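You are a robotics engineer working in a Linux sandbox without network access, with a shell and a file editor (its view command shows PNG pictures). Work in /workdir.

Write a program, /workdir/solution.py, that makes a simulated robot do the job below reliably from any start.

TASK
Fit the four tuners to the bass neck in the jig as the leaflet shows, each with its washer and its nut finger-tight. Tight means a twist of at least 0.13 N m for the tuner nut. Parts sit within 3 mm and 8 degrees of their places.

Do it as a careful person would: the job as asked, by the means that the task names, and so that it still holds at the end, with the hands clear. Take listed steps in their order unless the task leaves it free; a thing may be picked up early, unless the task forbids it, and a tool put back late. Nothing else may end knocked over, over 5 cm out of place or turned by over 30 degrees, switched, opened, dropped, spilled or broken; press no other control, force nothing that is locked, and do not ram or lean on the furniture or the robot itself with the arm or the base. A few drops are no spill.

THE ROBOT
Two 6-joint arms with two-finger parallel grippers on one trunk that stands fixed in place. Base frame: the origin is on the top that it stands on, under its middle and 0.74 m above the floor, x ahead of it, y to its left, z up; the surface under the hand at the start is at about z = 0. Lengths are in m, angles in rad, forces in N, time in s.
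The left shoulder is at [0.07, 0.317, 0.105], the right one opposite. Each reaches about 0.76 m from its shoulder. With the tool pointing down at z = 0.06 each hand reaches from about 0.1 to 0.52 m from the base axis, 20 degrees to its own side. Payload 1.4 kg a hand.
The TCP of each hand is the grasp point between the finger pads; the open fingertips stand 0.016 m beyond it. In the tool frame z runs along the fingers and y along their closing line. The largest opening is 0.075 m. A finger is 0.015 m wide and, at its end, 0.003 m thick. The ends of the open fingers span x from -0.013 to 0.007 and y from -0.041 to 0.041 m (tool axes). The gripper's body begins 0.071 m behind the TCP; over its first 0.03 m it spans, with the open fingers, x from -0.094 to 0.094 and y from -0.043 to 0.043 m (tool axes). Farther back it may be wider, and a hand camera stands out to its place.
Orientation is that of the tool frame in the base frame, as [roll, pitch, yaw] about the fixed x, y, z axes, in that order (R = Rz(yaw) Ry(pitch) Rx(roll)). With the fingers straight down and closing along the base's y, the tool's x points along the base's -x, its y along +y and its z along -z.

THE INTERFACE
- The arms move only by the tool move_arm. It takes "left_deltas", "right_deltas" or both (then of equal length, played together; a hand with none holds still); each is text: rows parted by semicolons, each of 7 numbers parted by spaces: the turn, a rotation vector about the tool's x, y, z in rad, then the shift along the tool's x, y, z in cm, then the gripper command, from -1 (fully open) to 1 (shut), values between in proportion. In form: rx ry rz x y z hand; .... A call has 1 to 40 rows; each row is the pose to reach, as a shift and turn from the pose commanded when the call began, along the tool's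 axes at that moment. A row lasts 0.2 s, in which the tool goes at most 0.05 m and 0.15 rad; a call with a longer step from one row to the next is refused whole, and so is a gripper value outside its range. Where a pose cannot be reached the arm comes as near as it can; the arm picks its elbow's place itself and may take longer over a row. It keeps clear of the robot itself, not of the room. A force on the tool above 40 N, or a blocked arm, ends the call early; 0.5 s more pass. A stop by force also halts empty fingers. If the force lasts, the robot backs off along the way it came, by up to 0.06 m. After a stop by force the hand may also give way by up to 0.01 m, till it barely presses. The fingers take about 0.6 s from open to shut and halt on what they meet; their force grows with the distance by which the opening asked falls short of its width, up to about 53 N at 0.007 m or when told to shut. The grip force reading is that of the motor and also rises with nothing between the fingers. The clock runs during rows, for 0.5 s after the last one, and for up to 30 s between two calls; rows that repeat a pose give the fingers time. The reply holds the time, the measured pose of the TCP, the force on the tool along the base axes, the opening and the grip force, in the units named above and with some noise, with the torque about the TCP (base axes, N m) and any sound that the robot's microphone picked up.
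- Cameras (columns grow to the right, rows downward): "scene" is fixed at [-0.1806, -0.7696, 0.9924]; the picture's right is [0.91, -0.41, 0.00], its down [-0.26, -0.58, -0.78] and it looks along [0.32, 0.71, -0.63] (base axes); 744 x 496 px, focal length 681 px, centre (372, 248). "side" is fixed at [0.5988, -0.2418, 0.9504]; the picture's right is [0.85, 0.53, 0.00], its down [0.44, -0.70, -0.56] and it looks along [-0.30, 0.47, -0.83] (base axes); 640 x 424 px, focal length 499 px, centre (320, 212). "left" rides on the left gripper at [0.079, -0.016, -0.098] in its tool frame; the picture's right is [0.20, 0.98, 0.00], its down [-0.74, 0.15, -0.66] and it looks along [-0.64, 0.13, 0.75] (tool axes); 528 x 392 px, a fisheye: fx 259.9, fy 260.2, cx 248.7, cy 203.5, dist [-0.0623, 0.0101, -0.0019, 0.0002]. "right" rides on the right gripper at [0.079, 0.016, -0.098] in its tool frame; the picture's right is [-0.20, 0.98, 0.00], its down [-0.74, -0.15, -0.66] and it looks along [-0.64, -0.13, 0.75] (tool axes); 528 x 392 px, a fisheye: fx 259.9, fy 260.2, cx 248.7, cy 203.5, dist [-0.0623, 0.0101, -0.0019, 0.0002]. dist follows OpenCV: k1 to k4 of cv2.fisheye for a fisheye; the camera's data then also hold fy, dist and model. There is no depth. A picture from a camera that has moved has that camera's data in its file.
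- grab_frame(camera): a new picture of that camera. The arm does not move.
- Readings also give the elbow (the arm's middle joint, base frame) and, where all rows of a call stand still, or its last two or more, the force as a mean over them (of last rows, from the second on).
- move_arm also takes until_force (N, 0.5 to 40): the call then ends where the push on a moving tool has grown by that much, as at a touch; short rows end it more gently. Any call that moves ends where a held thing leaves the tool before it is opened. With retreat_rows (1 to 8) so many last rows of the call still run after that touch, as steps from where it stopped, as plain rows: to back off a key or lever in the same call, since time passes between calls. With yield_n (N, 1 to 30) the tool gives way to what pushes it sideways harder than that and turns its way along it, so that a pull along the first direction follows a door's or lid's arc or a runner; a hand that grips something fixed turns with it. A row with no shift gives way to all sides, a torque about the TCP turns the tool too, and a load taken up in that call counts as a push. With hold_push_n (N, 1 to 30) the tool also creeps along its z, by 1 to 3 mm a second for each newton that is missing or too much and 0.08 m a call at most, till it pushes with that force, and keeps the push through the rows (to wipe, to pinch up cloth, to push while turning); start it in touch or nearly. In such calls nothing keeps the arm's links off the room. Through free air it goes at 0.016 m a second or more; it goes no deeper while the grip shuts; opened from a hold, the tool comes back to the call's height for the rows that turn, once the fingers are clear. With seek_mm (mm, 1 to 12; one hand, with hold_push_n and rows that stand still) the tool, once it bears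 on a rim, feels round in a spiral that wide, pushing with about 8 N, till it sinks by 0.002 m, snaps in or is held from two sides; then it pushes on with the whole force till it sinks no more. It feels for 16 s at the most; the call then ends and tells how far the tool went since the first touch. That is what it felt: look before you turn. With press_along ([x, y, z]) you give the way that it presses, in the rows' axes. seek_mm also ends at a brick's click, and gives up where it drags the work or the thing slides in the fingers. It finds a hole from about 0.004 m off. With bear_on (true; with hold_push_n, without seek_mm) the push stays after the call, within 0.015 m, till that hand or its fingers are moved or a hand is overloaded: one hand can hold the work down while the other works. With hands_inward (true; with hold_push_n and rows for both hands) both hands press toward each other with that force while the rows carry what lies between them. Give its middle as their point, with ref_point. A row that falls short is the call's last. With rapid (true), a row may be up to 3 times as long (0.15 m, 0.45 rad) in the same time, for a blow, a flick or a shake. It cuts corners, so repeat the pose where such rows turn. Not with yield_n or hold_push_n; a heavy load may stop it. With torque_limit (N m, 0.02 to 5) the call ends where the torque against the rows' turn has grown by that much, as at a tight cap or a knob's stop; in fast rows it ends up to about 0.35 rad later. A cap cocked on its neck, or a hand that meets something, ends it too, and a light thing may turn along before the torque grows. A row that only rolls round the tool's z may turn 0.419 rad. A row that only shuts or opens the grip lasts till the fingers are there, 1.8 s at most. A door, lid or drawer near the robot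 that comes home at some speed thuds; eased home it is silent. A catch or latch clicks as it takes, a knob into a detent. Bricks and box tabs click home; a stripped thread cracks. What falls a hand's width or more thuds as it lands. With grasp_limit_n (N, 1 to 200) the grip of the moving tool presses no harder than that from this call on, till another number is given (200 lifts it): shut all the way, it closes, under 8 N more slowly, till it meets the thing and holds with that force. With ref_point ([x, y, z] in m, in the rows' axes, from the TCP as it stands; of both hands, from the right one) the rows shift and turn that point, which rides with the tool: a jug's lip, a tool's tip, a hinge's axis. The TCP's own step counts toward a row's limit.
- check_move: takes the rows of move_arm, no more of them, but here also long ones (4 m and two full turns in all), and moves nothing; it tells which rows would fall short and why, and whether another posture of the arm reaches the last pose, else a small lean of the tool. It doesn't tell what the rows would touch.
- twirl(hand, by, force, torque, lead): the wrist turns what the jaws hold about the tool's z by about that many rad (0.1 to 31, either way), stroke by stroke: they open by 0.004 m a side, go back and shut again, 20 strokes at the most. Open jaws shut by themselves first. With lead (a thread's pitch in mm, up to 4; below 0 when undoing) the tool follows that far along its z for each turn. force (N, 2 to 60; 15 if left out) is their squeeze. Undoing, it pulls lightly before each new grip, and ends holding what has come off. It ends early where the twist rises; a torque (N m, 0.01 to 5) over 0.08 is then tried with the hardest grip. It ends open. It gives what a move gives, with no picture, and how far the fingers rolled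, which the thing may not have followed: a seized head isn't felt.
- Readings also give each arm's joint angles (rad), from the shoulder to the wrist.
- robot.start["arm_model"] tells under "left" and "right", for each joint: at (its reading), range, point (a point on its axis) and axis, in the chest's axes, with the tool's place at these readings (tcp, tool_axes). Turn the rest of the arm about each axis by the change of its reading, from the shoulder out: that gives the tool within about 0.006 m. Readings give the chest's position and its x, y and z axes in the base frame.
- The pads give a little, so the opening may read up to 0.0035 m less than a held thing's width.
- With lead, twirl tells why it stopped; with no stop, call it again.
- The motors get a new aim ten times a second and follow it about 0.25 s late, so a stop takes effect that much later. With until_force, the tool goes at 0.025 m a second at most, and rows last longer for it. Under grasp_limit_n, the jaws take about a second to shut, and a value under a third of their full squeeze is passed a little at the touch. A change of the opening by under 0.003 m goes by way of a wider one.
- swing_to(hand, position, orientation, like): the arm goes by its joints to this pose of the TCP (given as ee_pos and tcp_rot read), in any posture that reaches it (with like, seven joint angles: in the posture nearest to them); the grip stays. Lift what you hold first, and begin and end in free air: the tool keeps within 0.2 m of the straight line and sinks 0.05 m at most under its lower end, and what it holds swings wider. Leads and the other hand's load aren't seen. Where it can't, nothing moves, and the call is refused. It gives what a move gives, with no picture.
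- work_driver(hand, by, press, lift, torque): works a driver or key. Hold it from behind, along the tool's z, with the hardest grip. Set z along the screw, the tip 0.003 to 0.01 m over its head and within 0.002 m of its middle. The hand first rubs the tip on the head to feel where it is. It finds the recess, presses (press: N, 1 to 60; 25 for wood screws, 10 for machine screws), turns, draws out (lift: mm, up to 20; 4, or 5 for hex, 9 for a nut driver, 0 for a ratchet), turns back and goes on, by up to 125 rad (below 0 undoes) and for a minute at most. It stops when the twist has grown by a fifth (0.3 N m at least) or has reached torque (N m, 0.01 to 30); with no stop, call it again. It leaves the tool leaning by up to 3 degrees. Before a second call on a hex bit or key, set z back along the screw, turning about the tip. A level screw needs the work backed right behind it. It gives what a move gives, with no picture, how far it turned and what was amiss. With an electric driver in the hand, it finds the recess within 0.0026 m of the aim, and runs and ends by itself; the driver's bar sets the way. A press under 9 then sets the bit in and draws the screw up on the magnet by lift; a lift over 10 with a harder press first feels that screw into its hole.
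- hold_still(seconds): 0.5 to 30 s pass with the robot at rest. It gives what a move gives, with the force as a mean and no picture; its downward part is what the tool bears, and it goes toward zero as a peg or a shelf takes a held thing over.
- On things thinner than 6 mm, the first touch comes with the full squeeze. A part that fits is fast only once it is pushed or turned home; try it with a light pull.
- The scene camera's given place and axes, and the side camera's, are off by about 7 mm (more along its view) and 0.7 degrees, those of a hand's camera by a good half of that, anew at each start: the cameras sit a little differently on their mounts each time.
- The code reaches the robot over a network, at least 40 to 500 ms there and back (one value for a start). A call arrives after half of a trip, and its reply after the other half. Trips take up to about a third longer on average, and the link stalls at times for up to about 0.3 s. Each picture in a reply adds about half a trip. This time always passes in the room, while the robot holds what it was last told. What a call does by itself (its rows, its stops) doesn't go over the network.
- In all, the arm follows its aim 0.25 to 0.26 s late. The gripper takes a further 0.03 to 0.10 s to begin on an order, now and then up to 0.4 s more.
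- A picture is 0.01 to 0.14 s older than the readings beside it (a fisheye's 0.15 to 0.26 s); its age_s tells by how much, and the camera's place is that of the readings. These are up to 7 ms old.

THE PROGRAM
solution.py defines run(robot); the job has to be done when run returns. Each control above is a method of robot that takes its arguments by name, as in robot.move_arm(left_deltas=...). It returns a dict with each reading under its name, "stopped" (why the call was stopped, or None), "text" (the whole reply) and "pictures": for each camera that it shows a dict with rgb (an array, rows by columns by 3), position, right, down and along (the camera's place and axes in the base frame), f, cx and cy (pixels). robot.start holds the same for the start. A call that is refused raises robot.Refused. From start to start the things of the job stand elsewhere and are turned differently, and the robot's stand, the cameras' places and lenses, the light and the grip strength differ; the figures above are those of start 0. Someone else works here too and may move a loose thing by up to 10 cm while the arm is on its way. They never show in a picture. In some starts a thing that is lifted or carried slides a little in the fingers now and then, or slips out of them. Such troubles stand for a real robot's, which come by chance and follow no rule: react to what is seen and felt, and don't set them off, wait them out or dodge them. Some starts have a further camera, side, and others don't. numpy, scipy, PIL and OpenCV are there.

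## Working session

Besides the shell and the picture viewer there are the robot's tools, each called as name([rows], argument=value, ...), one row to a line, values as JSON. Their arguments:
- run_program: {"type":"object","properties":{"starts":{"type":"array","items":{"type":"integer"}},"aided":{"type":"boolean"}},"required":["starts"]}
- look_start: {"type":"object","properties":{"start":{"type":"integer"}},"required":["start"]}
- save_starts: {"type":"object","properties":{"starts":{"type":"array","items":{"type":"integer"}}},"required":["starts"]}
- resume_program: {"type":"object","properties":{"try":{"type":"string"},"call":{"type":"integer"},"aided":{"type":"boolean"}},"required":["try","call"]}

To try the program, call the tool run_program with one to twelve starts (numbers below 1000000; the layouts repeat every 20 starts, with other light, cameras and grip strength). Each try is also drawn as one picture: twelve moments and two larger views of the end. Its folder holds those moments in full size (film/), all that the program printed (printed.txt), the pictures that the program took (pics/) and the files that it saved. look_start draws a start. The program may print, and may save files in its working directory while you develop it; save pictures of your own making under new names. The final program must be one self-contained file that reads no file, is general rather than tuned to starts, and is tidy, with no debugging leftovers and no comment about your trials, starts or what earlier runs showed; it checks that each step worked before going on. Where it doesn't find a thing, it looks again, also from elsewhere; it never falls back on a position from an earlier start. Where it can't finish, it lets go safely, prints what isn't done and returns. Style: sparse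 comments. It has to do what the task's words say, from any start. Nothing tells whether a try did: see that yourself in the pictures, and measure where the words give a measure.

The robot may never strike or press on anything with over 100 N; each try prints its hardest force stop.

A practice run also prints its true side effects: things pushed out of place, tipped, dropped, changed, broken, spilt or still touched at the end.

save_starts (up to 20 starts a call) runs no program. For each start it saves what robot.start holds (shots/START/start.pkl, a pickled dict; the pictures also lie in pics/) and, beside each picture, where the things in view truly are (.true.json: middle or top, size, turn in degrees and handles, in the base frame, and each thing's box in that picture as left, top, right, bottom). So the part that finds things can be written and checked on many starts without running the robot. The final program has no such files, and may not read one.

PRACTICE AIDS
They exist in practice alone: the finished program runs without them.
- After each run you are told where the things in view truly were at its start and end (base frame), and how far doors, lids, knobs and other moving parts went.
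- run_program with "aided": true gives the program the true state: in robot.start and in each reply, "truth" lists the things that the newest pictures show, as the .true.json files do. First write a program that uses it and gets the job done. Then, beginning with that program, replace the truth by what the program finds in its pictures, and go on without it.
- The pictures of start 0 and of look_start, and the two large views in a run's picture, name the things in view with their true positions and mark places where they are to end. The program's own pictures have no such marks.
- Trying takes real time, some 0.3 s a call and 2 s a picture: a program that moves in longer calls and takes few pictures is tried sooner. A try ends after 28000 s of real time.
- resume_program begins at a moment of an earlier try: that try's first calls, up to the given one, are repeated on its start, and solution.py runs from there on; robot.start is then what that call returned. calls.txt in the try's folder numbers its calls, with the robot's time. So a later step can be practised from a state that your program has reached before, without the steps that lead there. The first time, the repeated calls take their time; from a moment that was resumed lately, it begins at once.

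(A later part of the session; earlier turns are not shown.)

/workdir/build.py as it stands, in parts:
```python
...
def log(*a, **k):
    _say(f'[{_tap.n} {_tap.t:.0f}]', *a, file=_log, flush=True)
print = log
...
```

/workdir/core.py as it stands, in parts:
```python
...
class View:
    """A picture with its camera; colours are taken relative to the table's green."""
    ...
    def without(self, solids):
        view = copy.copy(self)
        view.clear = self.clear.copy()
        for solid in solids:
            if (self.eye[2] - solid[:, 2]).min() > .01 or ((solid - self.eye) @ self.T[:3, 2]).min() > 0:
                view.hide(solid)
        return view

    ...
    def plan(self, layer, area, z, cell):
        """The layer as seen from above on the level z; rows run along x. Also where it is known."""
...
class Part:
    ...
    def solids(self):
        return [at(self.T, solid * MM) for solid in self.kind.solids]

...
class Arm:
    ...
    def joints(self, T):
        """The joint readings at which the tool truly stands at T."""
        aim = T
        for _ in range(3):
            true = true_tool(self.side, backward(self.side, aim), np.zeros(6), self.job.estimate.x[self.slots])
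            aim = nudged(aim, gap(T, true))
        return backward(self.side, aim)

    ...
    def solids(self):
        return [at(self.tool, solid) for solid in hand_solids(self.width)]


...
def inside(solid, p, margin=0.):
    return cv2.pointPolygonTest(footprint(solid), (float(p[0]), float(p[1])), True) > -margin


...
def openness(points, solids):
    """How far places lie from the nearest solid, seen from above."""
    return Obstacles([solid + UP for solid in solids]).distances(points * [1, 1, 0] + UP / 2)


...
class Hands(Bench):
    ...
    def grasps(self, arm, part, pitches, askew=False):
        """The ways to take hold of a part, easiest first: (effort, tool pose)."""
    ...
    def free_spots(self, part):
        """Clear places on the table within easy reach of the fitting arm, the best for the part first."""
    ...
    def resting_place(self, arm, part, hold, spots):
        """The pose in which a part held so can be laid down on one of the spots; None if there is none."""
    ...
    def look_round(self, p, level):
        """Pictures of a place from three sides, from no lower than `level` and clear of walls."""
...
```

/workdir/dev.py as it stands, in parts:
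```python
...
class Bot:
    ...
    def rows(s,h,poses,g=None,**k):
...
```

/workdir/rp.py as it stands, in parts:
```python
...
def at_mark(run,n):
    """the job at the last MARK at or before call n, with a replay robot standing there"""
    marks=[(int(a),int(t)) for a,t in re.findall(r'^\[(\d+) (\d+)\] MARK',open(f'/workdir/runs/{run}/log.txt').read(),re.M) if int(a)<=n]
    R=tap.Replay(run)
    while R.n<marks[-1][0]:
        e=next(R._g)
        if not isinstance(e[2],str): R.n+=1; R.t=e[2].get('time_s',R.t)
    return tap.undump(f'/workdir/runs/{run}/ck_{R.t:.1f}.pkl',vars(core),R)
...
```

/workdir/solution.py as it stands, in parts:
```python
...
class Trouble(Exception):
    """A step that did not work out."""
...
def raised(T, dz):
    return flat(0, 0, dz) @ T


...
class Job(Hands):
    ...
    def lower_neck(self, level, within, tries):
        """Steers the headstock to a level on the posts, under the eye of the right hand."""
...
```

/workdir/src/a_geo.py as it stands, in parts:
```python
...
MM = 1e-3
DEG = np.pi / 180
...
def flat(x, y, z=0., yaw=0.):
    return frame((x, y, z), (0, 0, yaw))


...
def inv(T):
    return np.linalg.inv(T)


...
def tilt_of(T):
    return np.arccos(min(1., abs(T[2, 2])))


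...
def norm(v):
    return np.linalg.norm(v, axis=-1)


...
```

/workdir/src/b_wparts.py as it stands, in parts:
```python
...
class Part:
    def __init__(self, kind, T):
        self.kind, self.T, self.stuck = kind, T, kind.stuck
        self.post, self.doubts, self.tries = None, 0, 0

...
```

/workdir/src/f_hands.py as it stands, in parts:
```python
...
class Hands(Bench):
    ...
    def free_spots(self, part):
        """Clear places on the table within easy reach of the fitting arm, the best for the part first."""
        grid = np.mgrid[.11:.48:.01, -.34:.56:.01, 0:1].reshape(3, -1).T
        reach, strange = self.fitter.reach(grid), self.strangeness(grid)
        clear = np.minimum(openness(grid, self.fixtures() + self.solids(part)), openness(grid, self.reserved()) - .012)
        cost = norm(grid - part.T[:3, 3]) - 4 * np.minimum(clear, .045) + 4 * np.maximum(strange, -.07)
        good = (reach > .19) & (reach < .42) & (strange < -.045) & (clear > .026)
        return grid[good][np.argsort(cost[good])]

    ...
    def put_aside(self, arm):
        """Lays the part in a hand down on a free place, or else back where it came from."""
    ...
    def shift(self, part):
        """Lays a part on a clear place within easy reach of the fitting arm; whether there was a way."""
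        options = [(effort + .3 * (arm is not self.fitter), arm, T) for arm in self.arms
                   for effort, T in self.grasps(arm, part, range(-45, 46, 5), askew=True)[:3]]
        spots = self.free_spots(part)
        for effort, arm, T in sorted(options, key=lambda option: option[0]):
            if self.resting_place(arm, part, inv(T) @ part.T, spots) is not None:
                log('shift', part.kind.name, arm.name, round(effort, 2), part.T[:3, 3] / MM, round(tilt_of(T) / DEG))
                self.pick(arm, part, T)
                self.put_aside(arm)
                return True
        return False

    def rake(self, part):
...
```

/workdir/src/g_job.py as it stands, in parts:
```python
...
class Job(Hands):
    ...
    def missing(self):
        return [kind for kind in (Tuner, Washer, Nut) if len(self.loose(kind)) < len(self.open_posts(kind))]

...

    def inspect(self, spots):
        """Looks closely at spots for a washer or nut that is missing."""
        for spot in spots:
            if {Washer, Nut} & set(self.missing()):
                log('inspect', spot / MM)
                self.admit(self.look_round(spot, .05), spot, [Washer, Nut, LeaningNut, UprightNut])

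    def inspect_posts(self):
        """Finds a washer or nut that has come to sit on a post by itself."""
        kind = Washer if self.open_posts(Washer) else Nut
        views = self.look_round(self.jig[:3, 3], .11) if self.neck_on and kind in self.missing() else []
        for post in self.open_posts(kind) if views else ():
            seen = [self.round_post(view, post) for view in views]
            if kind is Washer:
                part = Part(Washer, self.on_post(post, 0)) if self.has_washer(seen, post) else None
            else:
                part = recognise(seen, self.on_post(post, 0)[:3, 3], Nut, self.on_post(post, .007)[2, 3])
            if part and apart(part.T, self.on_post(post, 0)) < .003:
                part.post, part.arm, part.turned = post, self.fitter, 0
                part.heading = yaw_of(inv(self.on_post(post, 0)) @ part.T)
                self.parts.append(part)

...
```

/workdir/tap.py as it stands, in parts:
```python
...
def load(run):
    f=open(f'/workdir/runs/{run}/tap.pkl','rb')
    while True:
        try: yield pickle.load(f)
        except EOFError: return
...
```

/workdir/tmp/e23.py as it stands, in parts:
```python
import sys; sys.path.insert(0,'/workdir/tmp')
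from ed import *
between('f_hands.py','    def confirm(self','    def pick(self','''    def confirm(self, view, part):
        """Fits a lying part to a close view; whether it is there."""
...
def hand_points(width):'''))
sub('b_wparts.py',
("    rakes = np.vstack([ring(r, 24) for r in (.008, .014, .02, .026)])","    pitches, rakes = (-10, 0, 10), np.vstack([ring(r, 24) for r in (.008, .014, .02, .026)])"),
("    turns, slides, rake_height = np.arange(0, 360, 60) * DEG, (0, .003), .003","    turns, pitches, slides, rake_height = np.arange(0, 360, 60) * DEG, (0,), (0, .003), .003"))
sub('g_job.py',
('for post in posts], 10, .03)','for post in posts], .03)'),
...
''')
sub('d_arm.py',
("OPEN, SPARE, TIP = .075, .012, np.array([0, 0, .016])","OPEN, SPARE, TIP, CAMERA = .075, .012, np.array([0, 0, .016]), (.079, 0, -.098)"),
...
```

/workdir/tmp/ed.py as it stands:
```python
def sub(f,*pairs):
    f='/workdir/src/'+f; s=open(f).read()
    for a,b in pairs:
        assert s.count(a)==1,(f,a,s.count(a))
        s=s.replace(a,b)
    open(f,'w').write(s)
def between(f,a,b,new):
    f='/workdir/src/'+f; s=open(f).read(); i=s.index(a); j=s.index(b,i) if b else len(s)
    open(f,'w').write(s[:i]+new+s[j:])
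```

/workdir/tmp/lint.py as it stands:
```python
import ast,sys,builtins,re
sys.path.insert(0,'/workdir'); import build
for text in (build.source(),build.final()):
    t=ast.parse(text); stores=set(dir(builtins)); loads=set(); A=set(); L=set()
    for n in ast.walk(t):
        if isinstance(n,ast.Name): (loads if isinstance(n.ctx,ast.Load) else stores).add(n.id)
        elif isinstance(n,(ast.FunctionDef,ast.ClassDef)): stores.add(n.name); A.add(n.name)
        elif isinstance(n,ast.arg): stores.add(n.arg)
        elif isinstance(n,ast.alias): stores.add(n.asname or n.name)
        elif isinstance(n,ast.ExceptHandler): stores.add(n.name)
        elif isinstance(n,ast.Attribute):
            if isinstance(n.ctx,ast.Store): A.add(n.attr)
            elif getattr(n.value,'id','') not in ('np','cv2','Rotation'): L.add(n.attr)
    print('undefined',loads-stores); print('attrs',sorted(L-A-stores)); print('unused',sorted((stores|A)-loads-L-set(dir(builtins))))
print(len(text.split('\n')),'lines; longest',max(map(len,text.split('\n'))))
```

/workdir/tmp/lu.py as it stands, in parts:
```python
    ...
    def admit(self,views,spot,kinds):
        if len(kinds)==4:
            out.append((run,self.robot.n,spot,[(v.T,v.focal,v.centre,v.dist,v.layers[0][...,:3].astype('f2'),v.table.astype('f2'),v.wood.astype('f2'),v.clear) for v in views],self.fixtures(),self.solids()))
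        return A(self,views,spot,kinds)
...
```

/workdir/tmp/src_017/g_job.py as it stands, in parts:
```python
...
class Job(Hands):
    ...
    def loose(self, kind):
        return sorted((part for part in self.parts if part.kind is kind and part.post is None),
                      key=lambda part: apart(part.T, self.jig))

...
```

```bash
cd /workdir; export OMP_NUM_THREADS=1 OPENBLAS_NUM_THREADS=1; cat > tmp/lu2.py <<'E'
import sys,re; sys.path.insert(0,'/workdir')
from rp import *
import pickle
out=pickle.load(open('tmp/lu.pkl','rb')); rows=[]
def mk(t):
    v=View.__new__(View); v.T,v.focal,v.centre,v.dist=t[:4]; v.rgb=t[4].astype('f4'); v.table=t[5].astype('f4'); v.wood=t[6].astype('f4'); v.clear=t[7]; return v
for run,n,spot,vs,fx,so in [out[i] for i in (0,1,2,3,4,6,15,16)]:
    vs=[mk(t) for t in vs]; area=(spot[0]-.03,spot[0]+.03,spot[1]-.03,spot[1]+.03); ims=[]
    for v in vs:
        im=np.dstack([v.plan(v.rgb[...,c],area,.008,.0005)[0] for c in range(3)]); k=v.plan(v.table,area,.008,.0005)[1]
        ims.append((im*(.4+.6*k[...,None]))[:120,:120])
    tb=np.max([np.maximum(v.plan(v.table,area,.008,.0005)[0],~v.plan(v.table,area,.008,.0005)[1]*0) for v in vs],0)[:120,:120]
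    ims.append(np.dstack([tb*255]*3)); rows.append(np.hstack(ims))
im=np.hstack([np.vstack(rows[:4]),np.vstack(rows[4:])]).clip(0,255).astype('u1'); im=cv2.resize(im,None,fx=1.5,fy=1.5)
cv2.imwrite('v/a.png',im[...,::-1])
E
python tmp/lu2.py; for r in 019_start29 019_start32 019_start33 021_start41 021_start43; do echo $r; grep -E "inspect|MARK seek|rake " runs/$r/log.txt | cut -c1-120 | head -14; done
```

```text
019_start29
[33 58] inspect [282. -54.  11.]
[41 74] MARK seek
[41 74] rake UprightNut left 14.52 [279.1 -53.9   7.7] [18.  -0.2  0. ] [12, 12, 12, 12, 12, 12, 12, 12, 12, 12]
[57 119] MARK seek
[136 297] MARK seek
019_start32
[105 198] MARK seek
[289 589] rake Washer right 24.17 [ 321.  -136.9   16. ] [ 22.5 -13.    0. ] [23, 23, 23, 23, 23, 23, 23, 23, 23, 23, 18
[308 631] inspect [534. 156.  11.]
[315 648] inspect [ 54. 196.  11.]
[321 664] inspect [604. 206.  11.]
[353 722] inspect [622. 462.  11.]
[359 736] inspect [534. 160.  11.]
[365 752] inspect [534.  58.  11.]
[371 766] inspect [596. 198.  11.]
[378 784] MARK seek
[402 832] inspect [622. 462.  11.]
[409 848] inspect [534. 160.  11.]
[415 864] inspect [534.  58.  11.]
[421 878] inspect [596. 198.  11.]
019_start33
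[33 53] rake LeaningNut left 14.25 [290.4 143.8   9.1] [19.9 -1.8  0. ] [11, 11, 11, 11, 11, 11, 8, 3, 3, 3]
[46 81] inspect [294. 146.  11.]
[52 94] inspect [264. 192.  11.]
[58 106] inspect [102. 212.  11.]
[64 120] inspect [262. -60.  11.]
[97 181] MARK seek
021_start41
[33 64] inspect [300. 110.  11.]
[40 79] MARK seek
[40 79] rake UprightNut left 15.16 [299.6 107.7   8.4] [17.7 -3.4  0. ] [12, 12, 12, 12, 12, 12, 12, 12, 12, 12]
[54 113] MARK seek
[337 753] MARK seek
021_start43
[33 65] inspect [278. 132.  11.]
[40 81] MARK seek
[40 81] rake LeaningNut left 11.17 [276.5  20.5   8.6] [12.2  6.8  0. ] [11, 11, 11, 11, 11, 11, 8, 3]
[54 118] MARK seek
[54 118] rake UprightNut left 15.61 [280.5 130.8   9.4] [17.9 -2.   0. ] [12, 12, 12, 12, 12, 12, 12, 12, 12, 12]
[68 151] MARK seek
```

View /workdir/v/a.png

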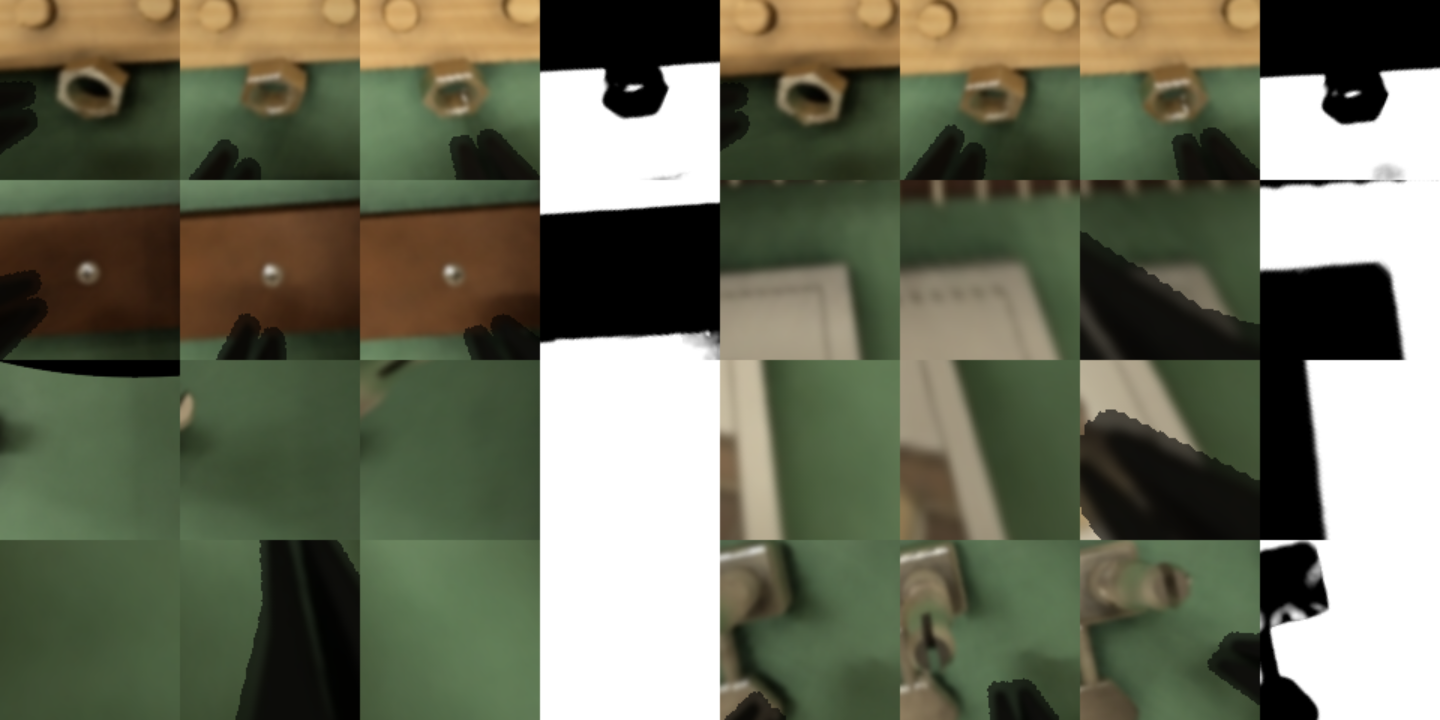

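```bash
cd /workdir; export OMP_NUM_THREADS=1 OPENBLAS_NUM_THREADS=1; cat > tmp/e24.py <<'E'
import sys; sys.path.insert(0,'/workdir/tmp')
from ed import *
between('g_job.py','    def inspect(self, spots)','    def inspect_posts','''    def lumps(self, views, spot):
        """Nuts that lean on something and mirror it too much to be made out; they still cover the table."""
        area, fixtures = np.repeat(spot[:2], 2) + [-.03, .0295, -.03, .0295], self.fixtures()
        grid = np.mgrid[area[0]:area[1]:MM, area[2]:area[3]:MM, 0:1].reshape(3, -1).T
        table, known = np.swapaxes([view.without(self.solids()).plan(view.table, area, .008, MM) for view in views], 0, 1)
        covered = ((table * known).max(0) < .5) & (known.sum(0) > 1)
        covered &= openness(grid, fixtures + self.solids()).reshape(covered.shape) > .002
        patches = zip(*cv2.connectedComponentsWithStats(covered.astype(np.uint8))[2:])
        places = [grid[0] + [y * MM, x * MM, 0] for (_, _, *sides, size), (x, y) in patches
                  if 130 < size < 480 and 9 < min(sides) and max(sides) < 28]
        return [Part(LeaningNut, flat(*p)) for p in places
                if norm((p - spot)[:2]) < .012 and any(inside(solid, p, .02) for solid in fixtures)]

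    def inspect(self, spots):
        """Looks closely at spots for a washer or nut that is missing."""
        for spot in spots:
            if {Washer, Nut} & set(self.missing()):
                log('inspect', spot / MM)
                views = self.look_round(spot, .05)
                if not self.admit(views, spot, [Washer, Nut, LeaningNut, UprightNut]):
                    self.parts += self.lumps(views, spot)

''')
E
python tmp/e24.py; python build.py; cat > tmp/lu3.py <<'E'
import sys,re; sys.path.insert(0,'/workdir')
from rp import *
import pickle
out=pickle.load(open('tmp/lu.pkl','rb')); rows=[]
def mk(t):
    v=View.__new__(View); v.T,v.focal,v.centre,v.dist=t[:4]; v.rgb=t[4].astype('f4'); v.table=t[5].astype('f4'); v.wood=t[6].astype('f4'); v.clear=t[7]; return v
for run,n,spot,vs,fx,so in out:
    b=core.Job.__new__(core.Job); b.fixtures=lambda:fx; b.solids=lambda:so
    print(n,spot/MM,[p.middle/MM for p in b.lumps([mk(t) for t in vs],spot)])
E
python tmp/lu3.py
cat > tmp/sh.py <<'E'
import sys,re,time; sys.path.insert(0,'/workdir')
from rp import *
core.log=lambda *a:print(*a)
b=at_mark('021_start50',125); part=b.loose(Tuner)[0]; t=time.time()
for e,T in b.grasps(b.left,part,range(-45,46,5),True)[:6]: print(round(e,2),round(tilt_of(T)/DEG),b.left.joints(T)/DEG, (lambda p:p if p is None else p[:3,3]/MM)(b.resting_place(b.left,part,inv(T)@part.T,b.free_spots(part))))
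print(time.time()-t)
E
python tmp/sh.py
```

```text
39 [384.  28.  11.] [array([384.7,  29.4,   3.5])]
45 [226. 194.  11.] []
51 [120. 394.  11.] []
57 [610. 322.  11.] []
89 [382.  28.  11.] [array([384.7,  29.3,   3.5])]
95 [226. 194.  11.] []
101 [504. 234.  11.] []
107 [118. 390.  11.] []
113 [624. 324.  11.] []
158 [382.  28.  11.] [array([384.7,  29.5,   3.5])]
164 [226. 194.  11.] []
170 [504. 234.  11.] []
176 [118. 390.  11.] []
208 [382.  28.  11.] [array([384.9,  29.5,   3.5])]
214 [226. 194.  11.] []
220 [558. 266.  11.] []
226 [414. 340.  11.] []
232 [118. 402.  11.] []
2.44 35 [-27.8  12.7 128.2  72.4  94.2  -4.5] [130. 100.   0.]
2.64 35 [-21.9  11.9 129.1  71.9  96.5  -7.9] [130. 100.   0.]
3.51 35 [-33.7  13.1 127.6  72.6  91.9  -1.1] [130. 100.   0.]
1.9358346462249756
```

```bash
cd /workdir; export OMP_NUM_THREADS=1 OPENBLAS_NUM_THREADS=1; python build.py dev; cat >> solution.py <<'E'

import os
_start, _mark, _sink, _n = os.getcwd().split('start')[-1], mark, Job.sink_neck, []
def mark(job, what):
    _mark(job, what)
    if what == 'fit_neck' or (what == 'check_tuners' and _start == '50'): raise SystemError('enough')
def sink(self, over, *levels):
    if _start == '47' and over < .06 and not _n:
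        _n.append(1); self.lower_neck(raised(self.jig, over), .001, 1); self.lower_neck(raised(self.jig, .042), .002, 1)
        raise Trouble('forced')
    _sink(self, over, *levels)
Job.sink_neck = sink
E
```

```text
(no output)
```

resume_program(try="021_start50", call=125)

```text
start 50: the program ran to its end; ended at 546 s after 141 calls; force stops 0; side effects: none; picture: runs/022_start50/film.png
truly, at the start (base frame, m): bass neck middle [0.421, 0.026, 0.016], turned -92.0 degrees; bass tuner middle [0.345, 0.431, 0.027], turned 99.0 degrees; tuner washer middle [0.288, 0.125, 0.016], turned 90.0 degrees; bass tuner middle [0.308, 0.329, 0.027], turned -89.0 degrees; tuner washer middle [0.288, 0.085, 0.016], turned 90.0 degrees; bass tuner middle [0.169, 0.358, 0.027], turned -79.0 degrees; tuner washer middle [0.288, 0.045, 0.016], turned 90.0 degrees; bass tuner middle [0.315, 0.187, 0.027], turned -90.0 degrees; tuner washer middle [0.288, 0.005, 0.016], turned 90.0 degrees; tuner nut middle [0.288, -0.06, 0.004], turned 91.0 degrees; tuner nut middle [0.242, 0.177, 0.004], turned -164.0 degrees; tuner nut middle [0.202, 0.248, 0.014], turned 19.0 degrees; tuner nut middle [0.205, -0.018, 0.014], turned 12.0 degrees; scrap tray middle [0.342, -0.345, 0.016], turned -90.0 degrees; blown tube middle [0.197, -0.355, 0.052], turned -90.0 degrees; thumb nut middle [0.247, -0.454, 0.067], turned -90.0 degrees
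truly, at the end (base frame, m): bass neck middle [0.421, 0.026, 0.016], turned -92.0 degrees; bass tuner middle [0.163, -0.098, 0.039], turned 90.0 degrees; tuner washer middle [0.288, 0.125, 0.016], turned 90.0 degrees; bass tuner middle [0.251, -0.088, 0.039], turned -90.0 degrees; tuner washer middle [0.288, 0.085, 0.016], turned 90.0 degrees; bass tuner middle [0.251, -0.146, 0.039], turned -90.0 degrees; tuner washer middle [0.288, 0.045, 0.016], turned 90.0 degrees; bass tuner middle [0.163, -0.156, 0.039], turned 90.0 degrees; tuner washer middle [0.288, 0.005, 0.016], turned 90.0 degrees; tuner nut middle [0.345, -0.06, 0.004], turned 72.0 degrees; tuner nut middle [0.14, 0.101, 0.004], turned 152.0 degrees; tuner nut middle [0.141, 0.052, 0.004], turned 13.0 degrees; tuner nut middle [0.144, -0.009, 0.004], turned 32.0 degrees; peg board middle [0.307, 0.065, 0.01], turned -90.0 degrees; blown tube middle [0.197, -0.355, 0.052], turned -90.0 degrees; tube rest middle [0.197, -0.355, 0.01], turned -90.0 degrees
```

resume_program(try="021_start47", call=206)

```text
start 47: the program ran to its end; ended at 709 s after 130 calls; force stops 0; side effects: none; picture: runs/023_start47/film.png
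truly, at the start (base frame, m): bass neck middle [0.466, -0.03, 0.016], turned -89.0 degrees; bass tuner middle [0.407, 0.374, 0.027], turned 24.0 degrees; tuner washer middle [0.338, 0.075, 0.016], turned 90.0 degrees; bass tuner middle [0.352, 0.239, 0.027], turned -99.0 degrees; tuner washer middle [0.338, 0.035, 0.016], turned 90.0 degrees; bass tuner middle [0.355, 0.171, 0.027], turned -76.0 degrees; tuner washer middle [0.338, -0.005, 0.016], turned 90.0 degrees; bass tuner middle [0.311, 0.351, 0.027], turned 159.0 degrees; tuner washer middle [0.338, -0.045, 0.016], turned 90.0 degrees; tuner nut middle [0.25, 0.149, 0.014], turned -68.0 degrees; tuner nut middle [0.237, 0.192, 0.014], turned 78.0 degrees; tuner nut middle [0.371, -0.11, 0.004], turned 42.0 degrees; tuner nut middle [0.29, -0.048, 0.004], turned 113.0 degrees; scrap tray middle [0.392, -0.395, 0.016], turned -90.0 degrees; blown tube middle [0.247, -0.405, 0.052], turned -90.0 degrees; tube rest middle [0.247, -0.405, 0.01], turned -90.0 degrees
truly, at the end (base frame, m): bass neck middle [0.258, 0.016, 0.04], turned -90.0 degrees; bass tuner middle [0.301, -0.138, 0.039], turned -91.0 degrees; tuner washer middle [0.338, 0.075, 0.016], turned 90.0 degrees; bass tuner middle [0.213, -0.206, 0.039], turned 91.0 degrees; tuner washer middle [0.338, 0.035, 0.016], turned 90.0 degrees; bass tuner middle [0.213, -0.148, 0.039], turned 90.0 degrees; tuner washer middle [0.338, -0.005, 0.016], turned 90.0 degrees; bass tuner middle [0.301, -0.196, 0.039], turned -91.0 degrees; tuner washer middle [0.338, -0.045, 0.016], turned 90.0 degrees; tuner nut middle [0.174, 0.111, 0.004], turned -86.0 degrees; tuner nut middle [0.126, 0.087, 0.004], turned 12.0 degrees; tuner nut middle [0.371, -0.11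, 0.004], turned 42.0 degrees; tuner nut middle [0.174, -0.049, 0.004], turned -166.0 degrees; blown tube middle [0.247, -0.405, 0.052], turned -90.0 degrees; tube rest middle [0.247, -0.405, 0.01], turned -90.0 degrees; scrap tray middle [0.392, -0.395, 0.016], turned -90.0 degrees
```

```bash
cd /workdir; head -32 runs/022_start50/log.txt | cut -c1-170; grep -E "Trouble|MARK|level|neck (left|right|at)" runs/023_start47/log.txt | sed -E 's/\[[^]]*\] on jig//' | cut -c1-130
```

```text
[0 271] shift tuner left 2.71 [157.1 347.9  -0. ] 35
[3 284] look left {'board', 'jig', 'neck'}  [ 0.  0. -0. -0. -0.  0.]
[3 284]  confirm tuner 0.98 [-0.2  0.9  0.  -0.   0.   1. ]
[4 286]  down [ 0.6 -0.4  0.3] [-0.4 -0.2  0.2]
[5 288]  grip tuner 12.5 [ 0.4 -0.2  0.2] [ 0.1 -0.4  1.1]
[7 289] look left {'jig', 'neck'}  [-0. -0. -0. -0. -0.  0.]
[7 289]  hold 0.64 [-0.3 -0.6 -0.3 -0.5  0.2 -0. ] 12.5
[7 289]  to [130. 100.   0.]
[9 294] look left {'jig', 'neck'}  [ 0.2 -0.3 -0.  -0.1 -0.  -0. ]
[9 294]  hold 0.92 [ 0.6  0.7  0.4  0.1 -0.2  0.2] 12.5
[10 296]  put [ 1.4 -0.2  0.2] [ 0.3 -0.1  1.1]
[12 299] shift tuner left 1.23 [131.1  99.9   0. ] 15
[14 307] look left {'board', 'jig', 'neck'}  [-0.2 -0.5 -0.  -0.1  0.  -0.1]
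[14 307]  confirm tuner 0.94 [ 1.9 -0.9  0.   0.  -0.  -0.3]
[15 309]  down [-2.2  0.2 -0.2] [0.3 0.3 1.7]
[16 310]  grip tuner 12.7 [-1.5  0.6 -0.3] [-0.3  0.6  1.5]
[18 312] look left {'board', 'jig', 'neck'}  [-0.  -0.4 -0.1 -0.1  0.  -0. ]
[18 312]  hold 0.71 [ 0.5  0.8  0.   0.5 -0.2 -0.1] 12.7
[18 312]  to [130. 100.   0.]
[20 314] look left {'board', 'jig', 'neck'}  [0.1 0.1 0.1 0.  0.  0. ]
[20 314]  hold 0.65 [-0.1  0.1 -0.2  0.3 -0.2 -0.4] 12.7
[21 317]  put [ 0.8 -0.5  0.1] [ 0.3 -0.6  2.1]
[23 319] shift tuner left 1.28 [130.5  99.5   0. ] 15
[25 326] look left {'board', 'jig', 'neck'}  [-0.1 -0.5 -0.  -0.1 -0.  -0.1]
[25 326]  confirm tuner 0.98 [ 0.2 -0.1  0.  -0.   0.  -0.6]
[26 328]  down [-1.1  0.5 -0.1] [-1.1 -1.   0.8]
[27 329]  grip tuner 12.9 [-0.6  0.5 -1. ] [ 0.1 -1.1  1.9]
[29 331] look left {'board', 'jig', 'neck'}  [ 0.1 -0.1  0.1 -0.   0.   0. ]
[29 331]  hold 0.69 [ 0.3  0.7 -0.1  0.4 -0.   0.2] 12.9
[29 331]  to [130. 100.   0.]
[31 333] look left {'board', 'jig', 'neck'}  [ 0.1 -0.1  0.1 -0.  -0.   0. ]
[31 333]  hold 0.71 [ 0.   0.1 -0.1  0.   0.3 -0. ] 12.9
[12 471]  neck left 0.83  [211.4 -44.3  23.6   0.    0.7   1.2] [-7.   4.3 -3.9]
[14 475]  neck left 0.8  [109.3   3.3  48.8   0.6   1.3   0.3] [ 2.6 -1.6 -3.4]
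[16 479]  neck left 0.8  [ 0.2  3.4 84.1  0.6  0.6  0.3] [ 1.8 -0.7 -3.6]
[17 479]  neck right 0.85  [ 0.2  3.2 84.5  0.4  0.9  0.2] [ 1.8 -0.7 -3.6]
[17 479] level [-0. -0. 72.]
[20 487]  neck right 0.84  [ 0.5  1.8 68.8  0.4  0.3  0.2] [ 0.2 -1.2 -4. ]
[23 494]  neck right 0.8  [-0.3  3.9 78.6 -2.   0.2  0.2] [ 0.4 -1.4 -3.5]
[26 502]  neck right 0.86  [ 0.3  0.1 72.2 -0.2  0.1  0.2] [ 0.2 -0.3 -3.7]
[26 502] level [-0. -0. 57.]
[28 506]  neck right 0.83  [-0.1 -0.7 59.8 -0.3 -0.1 -0. ] [ 0.1  0.2 -3.5]
[28 506] level [-0. -0. 51.]
[30 510]  neck right 0.89  [-0.7  0.3 50.7 -0.   0.5  0.1] [ 0.1 -0.7 -3.3]
[30 510] level [-0. -0. 42.]
[33 518]  neck right 0.84  [-0.2 -0.6 48.  -1.6  0.   0. ] [-0.2  0.  -3.3]
[33 518] Trouble: forced.
[41 536] MARK recover
[69 583] MARK survey
[75 594] MARK check_tuners
[89 621]  neck left 0.86  [207.3 -47.9  17.9   0.2   1.    0.7] [-2.8  1.4 -3.9]
[91 624]  neck left 0.79  [109.5   2.9  49.4   0.5   0.9   0.2] [ 2.2 -1.  -2.9]
[93 628]  neck left 0.8  [-2.5  3.8 83.6  0.8  0.7 -0.2] [ 2.7 -1.9 -2.5]
[94 628]  neck right 0.83  [-3.1  4.4 83.7  0.6  0.9  0.1] [ 2.7 -1.9 -2.5]
[94 628] level [-0. -0. 72.]
[97 636]  neck right 0.83  [-0.7  2.7 69.3  0.4  0.2  0.1] [ 0.1  0.8 -2.8]
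[100 644]  neck right 0.83  [ 0.6  1.  69.9  0.3  0.5  0.1] [ 1.  -0.8 -2.5]
[103 652]  neck right 0.79  [-0.   1.  70.4  0.2  0.2 -0. ] [ 1.   0.  -2.6]
[103 652] level [-0. -0. 57.]
[105 656]  neck right 0.85  [ 0.4  1.1 57.1  0.1 -0.3  0.2] [-0.5  0.2 -4.2]
[105 656] level [-0. -0. 51.]
[107 660]  neck right 0.85  [ 0.8  0.5 50.4  0.2 -0.2  0.1] [ 0.9 -0.5 -3.2]
[107 660] level [-0. -0. 42.]
[110 667]  neck right 0.85  [-0.3 -0.8 48.9 -1.8 -0.1 -0. ] [ 0.  -0.2 -3.4]
[112 671]  neck right 0.82  [-0.3 -0.6 48.3 -1.4  0.4  0. ] [ 0.1  0.9 -1.7]
[112 671] level [-0. -0. 32.]
[115 679]  neck right 0.86  [-0.2 -0.5 49.5 -3.3 -0.   0.2] [-0.9  1.1  1.8]
[118 687]  neck right 0.78  [-0.9  0.8 29.8 -0.7  0.6  0.1] [ 0.4 -0.6 -3.1]
[118 687] level [-0. -0. 22.]
[121 694]  neck right 0.79  [-0.9  0.2 26.2 -0.3  0.3  0.1] [-0.1  1.5  1.8]
[129 708]  neck at [ 0.  -0.4  0.6  0.1  0.1 -0.1]
[130 709] MARK fit_neck
```

```bash
cd /workdir; grep -E "shift|fetch| to |MARK|Trouble" runs/022_start50/log.txt | cut -c1-170; grep -h -E "shift tuner|fetch tuner" runs/021_start*/log.txt | awk '{print $3,$5,$6,$7,$8,$9,$10,$11}' | sort -k3 -n -r | grep fetch | head -20
```

```text
[0 271] shift tuner left 2.71 [157.1 347.9  -0. ] 35
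[7 289]  to [130. 100.   0.]
[12 299] shift tuner left 1.23 [131.1  99.9   0. ] 15
[18 312]  to [130. 100.   0.]
[23 319] shift tuner left 1.28 [130.5  99.5   0. ] 15
[29 331]  to [130. 100.   0.]
[34 338] Trouble: no tuner can be picked up.
[36 341] MARK recover
[36 341] shift tuner left 1.27 [130.2  99.3   0. ] 15
[42 354]  to [130. 100.   0.]
[47 362] shift tuner left 1.46 [130.8  99.3   0. ] 15
[53 375]  to [130. 100.   0.]
[58 382] shift tuner left 1.6 [129.8  98.7   0. ] 0
[64 396]  to [140.  60.   0.]
[69 404] Trouble: no tuner can be picked up.
[71 406] MARK recover
[71 406] fetch tuner right 1.93 [138.8  59.5   0. ] 0
[89 446] MARK seat_tuner
[89 446] shift nut right 0.01 [282.7 -76.5  -0. ] 0
[96 462]  to [340. -80.   0.]
[101 470] MARK tidy
[101 470] shift nut right 0.02 [201.2 -32.   10. ] 0
[107 481]  to [140. -20.   0.]
[112 489] MARK tidy
[112 489] shift nut left 0.78 [245.  161.9  -0. ] 0
[119 505]  to [140.  90.   0.]
[124 514] MARK tidy
[124 514] shift nut left 0.38 [207.8 234.3  10. ] 0
[130 525]  to [140.  40.   0.]
[135 534] MARK tidy
[141 546] MARK check_tuners
fetch left 2.84 [202.5 191.5 -0. ] 0
fetch right 2.45 [335.5 160.1 -0. ] 10
fetch right 1.84 [335.9 106. -0. ] 10
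fetch right 1.36 [139.4 78.7 0. ] 0
fetch right 1.0 [180.5 119.2 0. ] 0
fetch right 1.0 [130.2 98.7 0. ] 0
fetch right 0.95 [140. 98.2 0. ] 0
fetch right 0.92 [210.3 127.7 -0. ] 0
fetch left 0.87 [374.1 591.2 0. ] 0
fetch right 0.72 [319.6 29.1 0. ] 0
fetch right 0.7 [311.6 19.3 0. ] 0
fetch right 0.69 [152. 89.6 0. ] 0
fetch right 0.61 [180.8 119.6 0. ] 0
fetch right 0.61 [170.2 110. 0. ] 0
fetch right 0.6 [190.4 120.2 0. ] 0
fetch right 0.6 [179. 108.1 0. ] 0
fetch right 0.56 [170.8 109.5 0. ] 0
fetch right 0.55 [179.8 138.2 0. ] 0
fetch right 0.52 [130.2 128.9 0. ] 0
fetch right 0.51 [180.8 108.2 0. ] 0
```

```bash
cd /workdir; export OMP_NUM_THREADS=1 OPENBLAS_NUM_THREADS=1; cat > tmp/e25.py <<'E'
import sys; sys.path.insert(0,'/workdir/tmp')
from ed import *
sub('f_hands.py',
('''        cost = norm(grid - part.T[:3, 3]) - 4 * np.minimum(clear, .045) + 4 * np.maximum(strange, -.07)
        good = (reach > .19) & (reach < .42) & (strange < -.045) & (clear > .026)
''','''        way = norm((grid - part.T[:3, 3])[:, :2])
        cost = way + part.moves * abs(reach - .3) - 4 * np.minimum(clear, .045) + 4 * np.maximum(strange, -.07)
        good = (way > .04) & (reach > .19) & (reach < .42) & (strange < -.045) & (clear > .026)
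'''),
('''                self.put_aside(arm)
                return True
''','''                self.put_aside(arm)
                part.moves += 1
                return True
'''))
sub('b_wparts.py',("self.post, self.doubts, self.tries = None, 0, 0","self.post, self.doubts, self.tries, self.moves = None, 0, 0, 0"))
E
python tmp/e25.py; python build.py final; python tmp/lint.py | tail -2; rm -rf tmp/src_024; cp -r src tmp/src_024; cp solution.py tmp/solution_024.py
python - <<'E'
import ast,sys
src=open('/workdir/solution.py').read(); t=ast.parse(src)
for f in ast.walk(t):
    if isinstance(f,ast.FunctionDef):
        st={n.id for n in ast.walk(f) if isinstance(n,ast.Name) and isinstance(n.ctx,ast.Store)}; ld={n.id for n in ast.walk(f) if isinstance(n,ast.Name) and isinstance(n.ctx,ast.Load)}
        if st-ld-{'_'}: print(f.name,st-ld-{'_'})
E
grep -n "force" solution.py | head; sed -n 1,30p solution.py
```

```text
unused ['_', 'brown', 'rose', 'run']
1936 lines; longest 129
766:        self.force = np.array(reply.get(self.name + '_mean force', reply[self.name + '_force']))
806:        """The aim at which the joints rest at q while the tool bears its load and pushes with this force."""
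807:        T, force = forward(self.side, q), push + UP * (self.part.kind.weight if self.part else 0)
809:        return q - self.droop + rates @ force / STIFFNESS
1906:                arm.follow(arm.straight(raised(arm.tool, -arm.part.T[2, 3])), pace=.2, until_force=8)
"""Fits the four tuners to the bass neck in the jig, each with its washer and nut."""
import copy
from collections import Counter
from contextlib import suppress
from itertools import product

import cv2
import numpy as np
from scipy.spatial.transform import Rotation

MM = 1e-3
DEG = np.pi / 180
UP = np.array([0, 0, 1.])


class Trouble(Exception):
    """A step that did not work out."""


# ---------------------------------------------------------------- geometry

def frame(p=(0, 0, 0), turn=(0, 0, 0)):
    T = np.eye(4)
    T[:3, :3] = cv2.Rodrigues(np.array(turn, float))[0]
    T[:3, 3] = p
    return T


def flat(x, y, z=0., yaw=0.):
    return frame((x, y, z), (0, 0, yaw))
```

```bash
cd /workdir; export OMP_NUM_THREADS=1 OPENBLAS_NUM_THREADS=1; python - <<'E'
import sys; sys.path.insert(0,'/workdir/tmp')
from ed import *
sub('d_arm.py',("reply[self.name + '_force']))\n","reply[self.name + '_force']))  # log\n"))
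E
python build.py final; python tmp/lint.py | tail -3; rm -rf tmp/src_024; cp -r src tmp/src_024; cp solution.py tmp/solution_024.py; python -c "import solution"; grep -c "self.force" solution.py
```

```text
attrs ['Refused', 'add', 'append', 'argmax', 'as_euler', 'as_matrix', 'as_rotvec', 'astype', 'default_rng', 'get', 'grab_frame', 'items', 'join', 'multivariate_normal', 'pop', 'ravel', 'remove', 'reshape', 'solve', 'sort', 'tolist', 'transpose', 'values']
unused ['_', 'brown', 'rose', 'run']
1935 lines; longest 129
0
```

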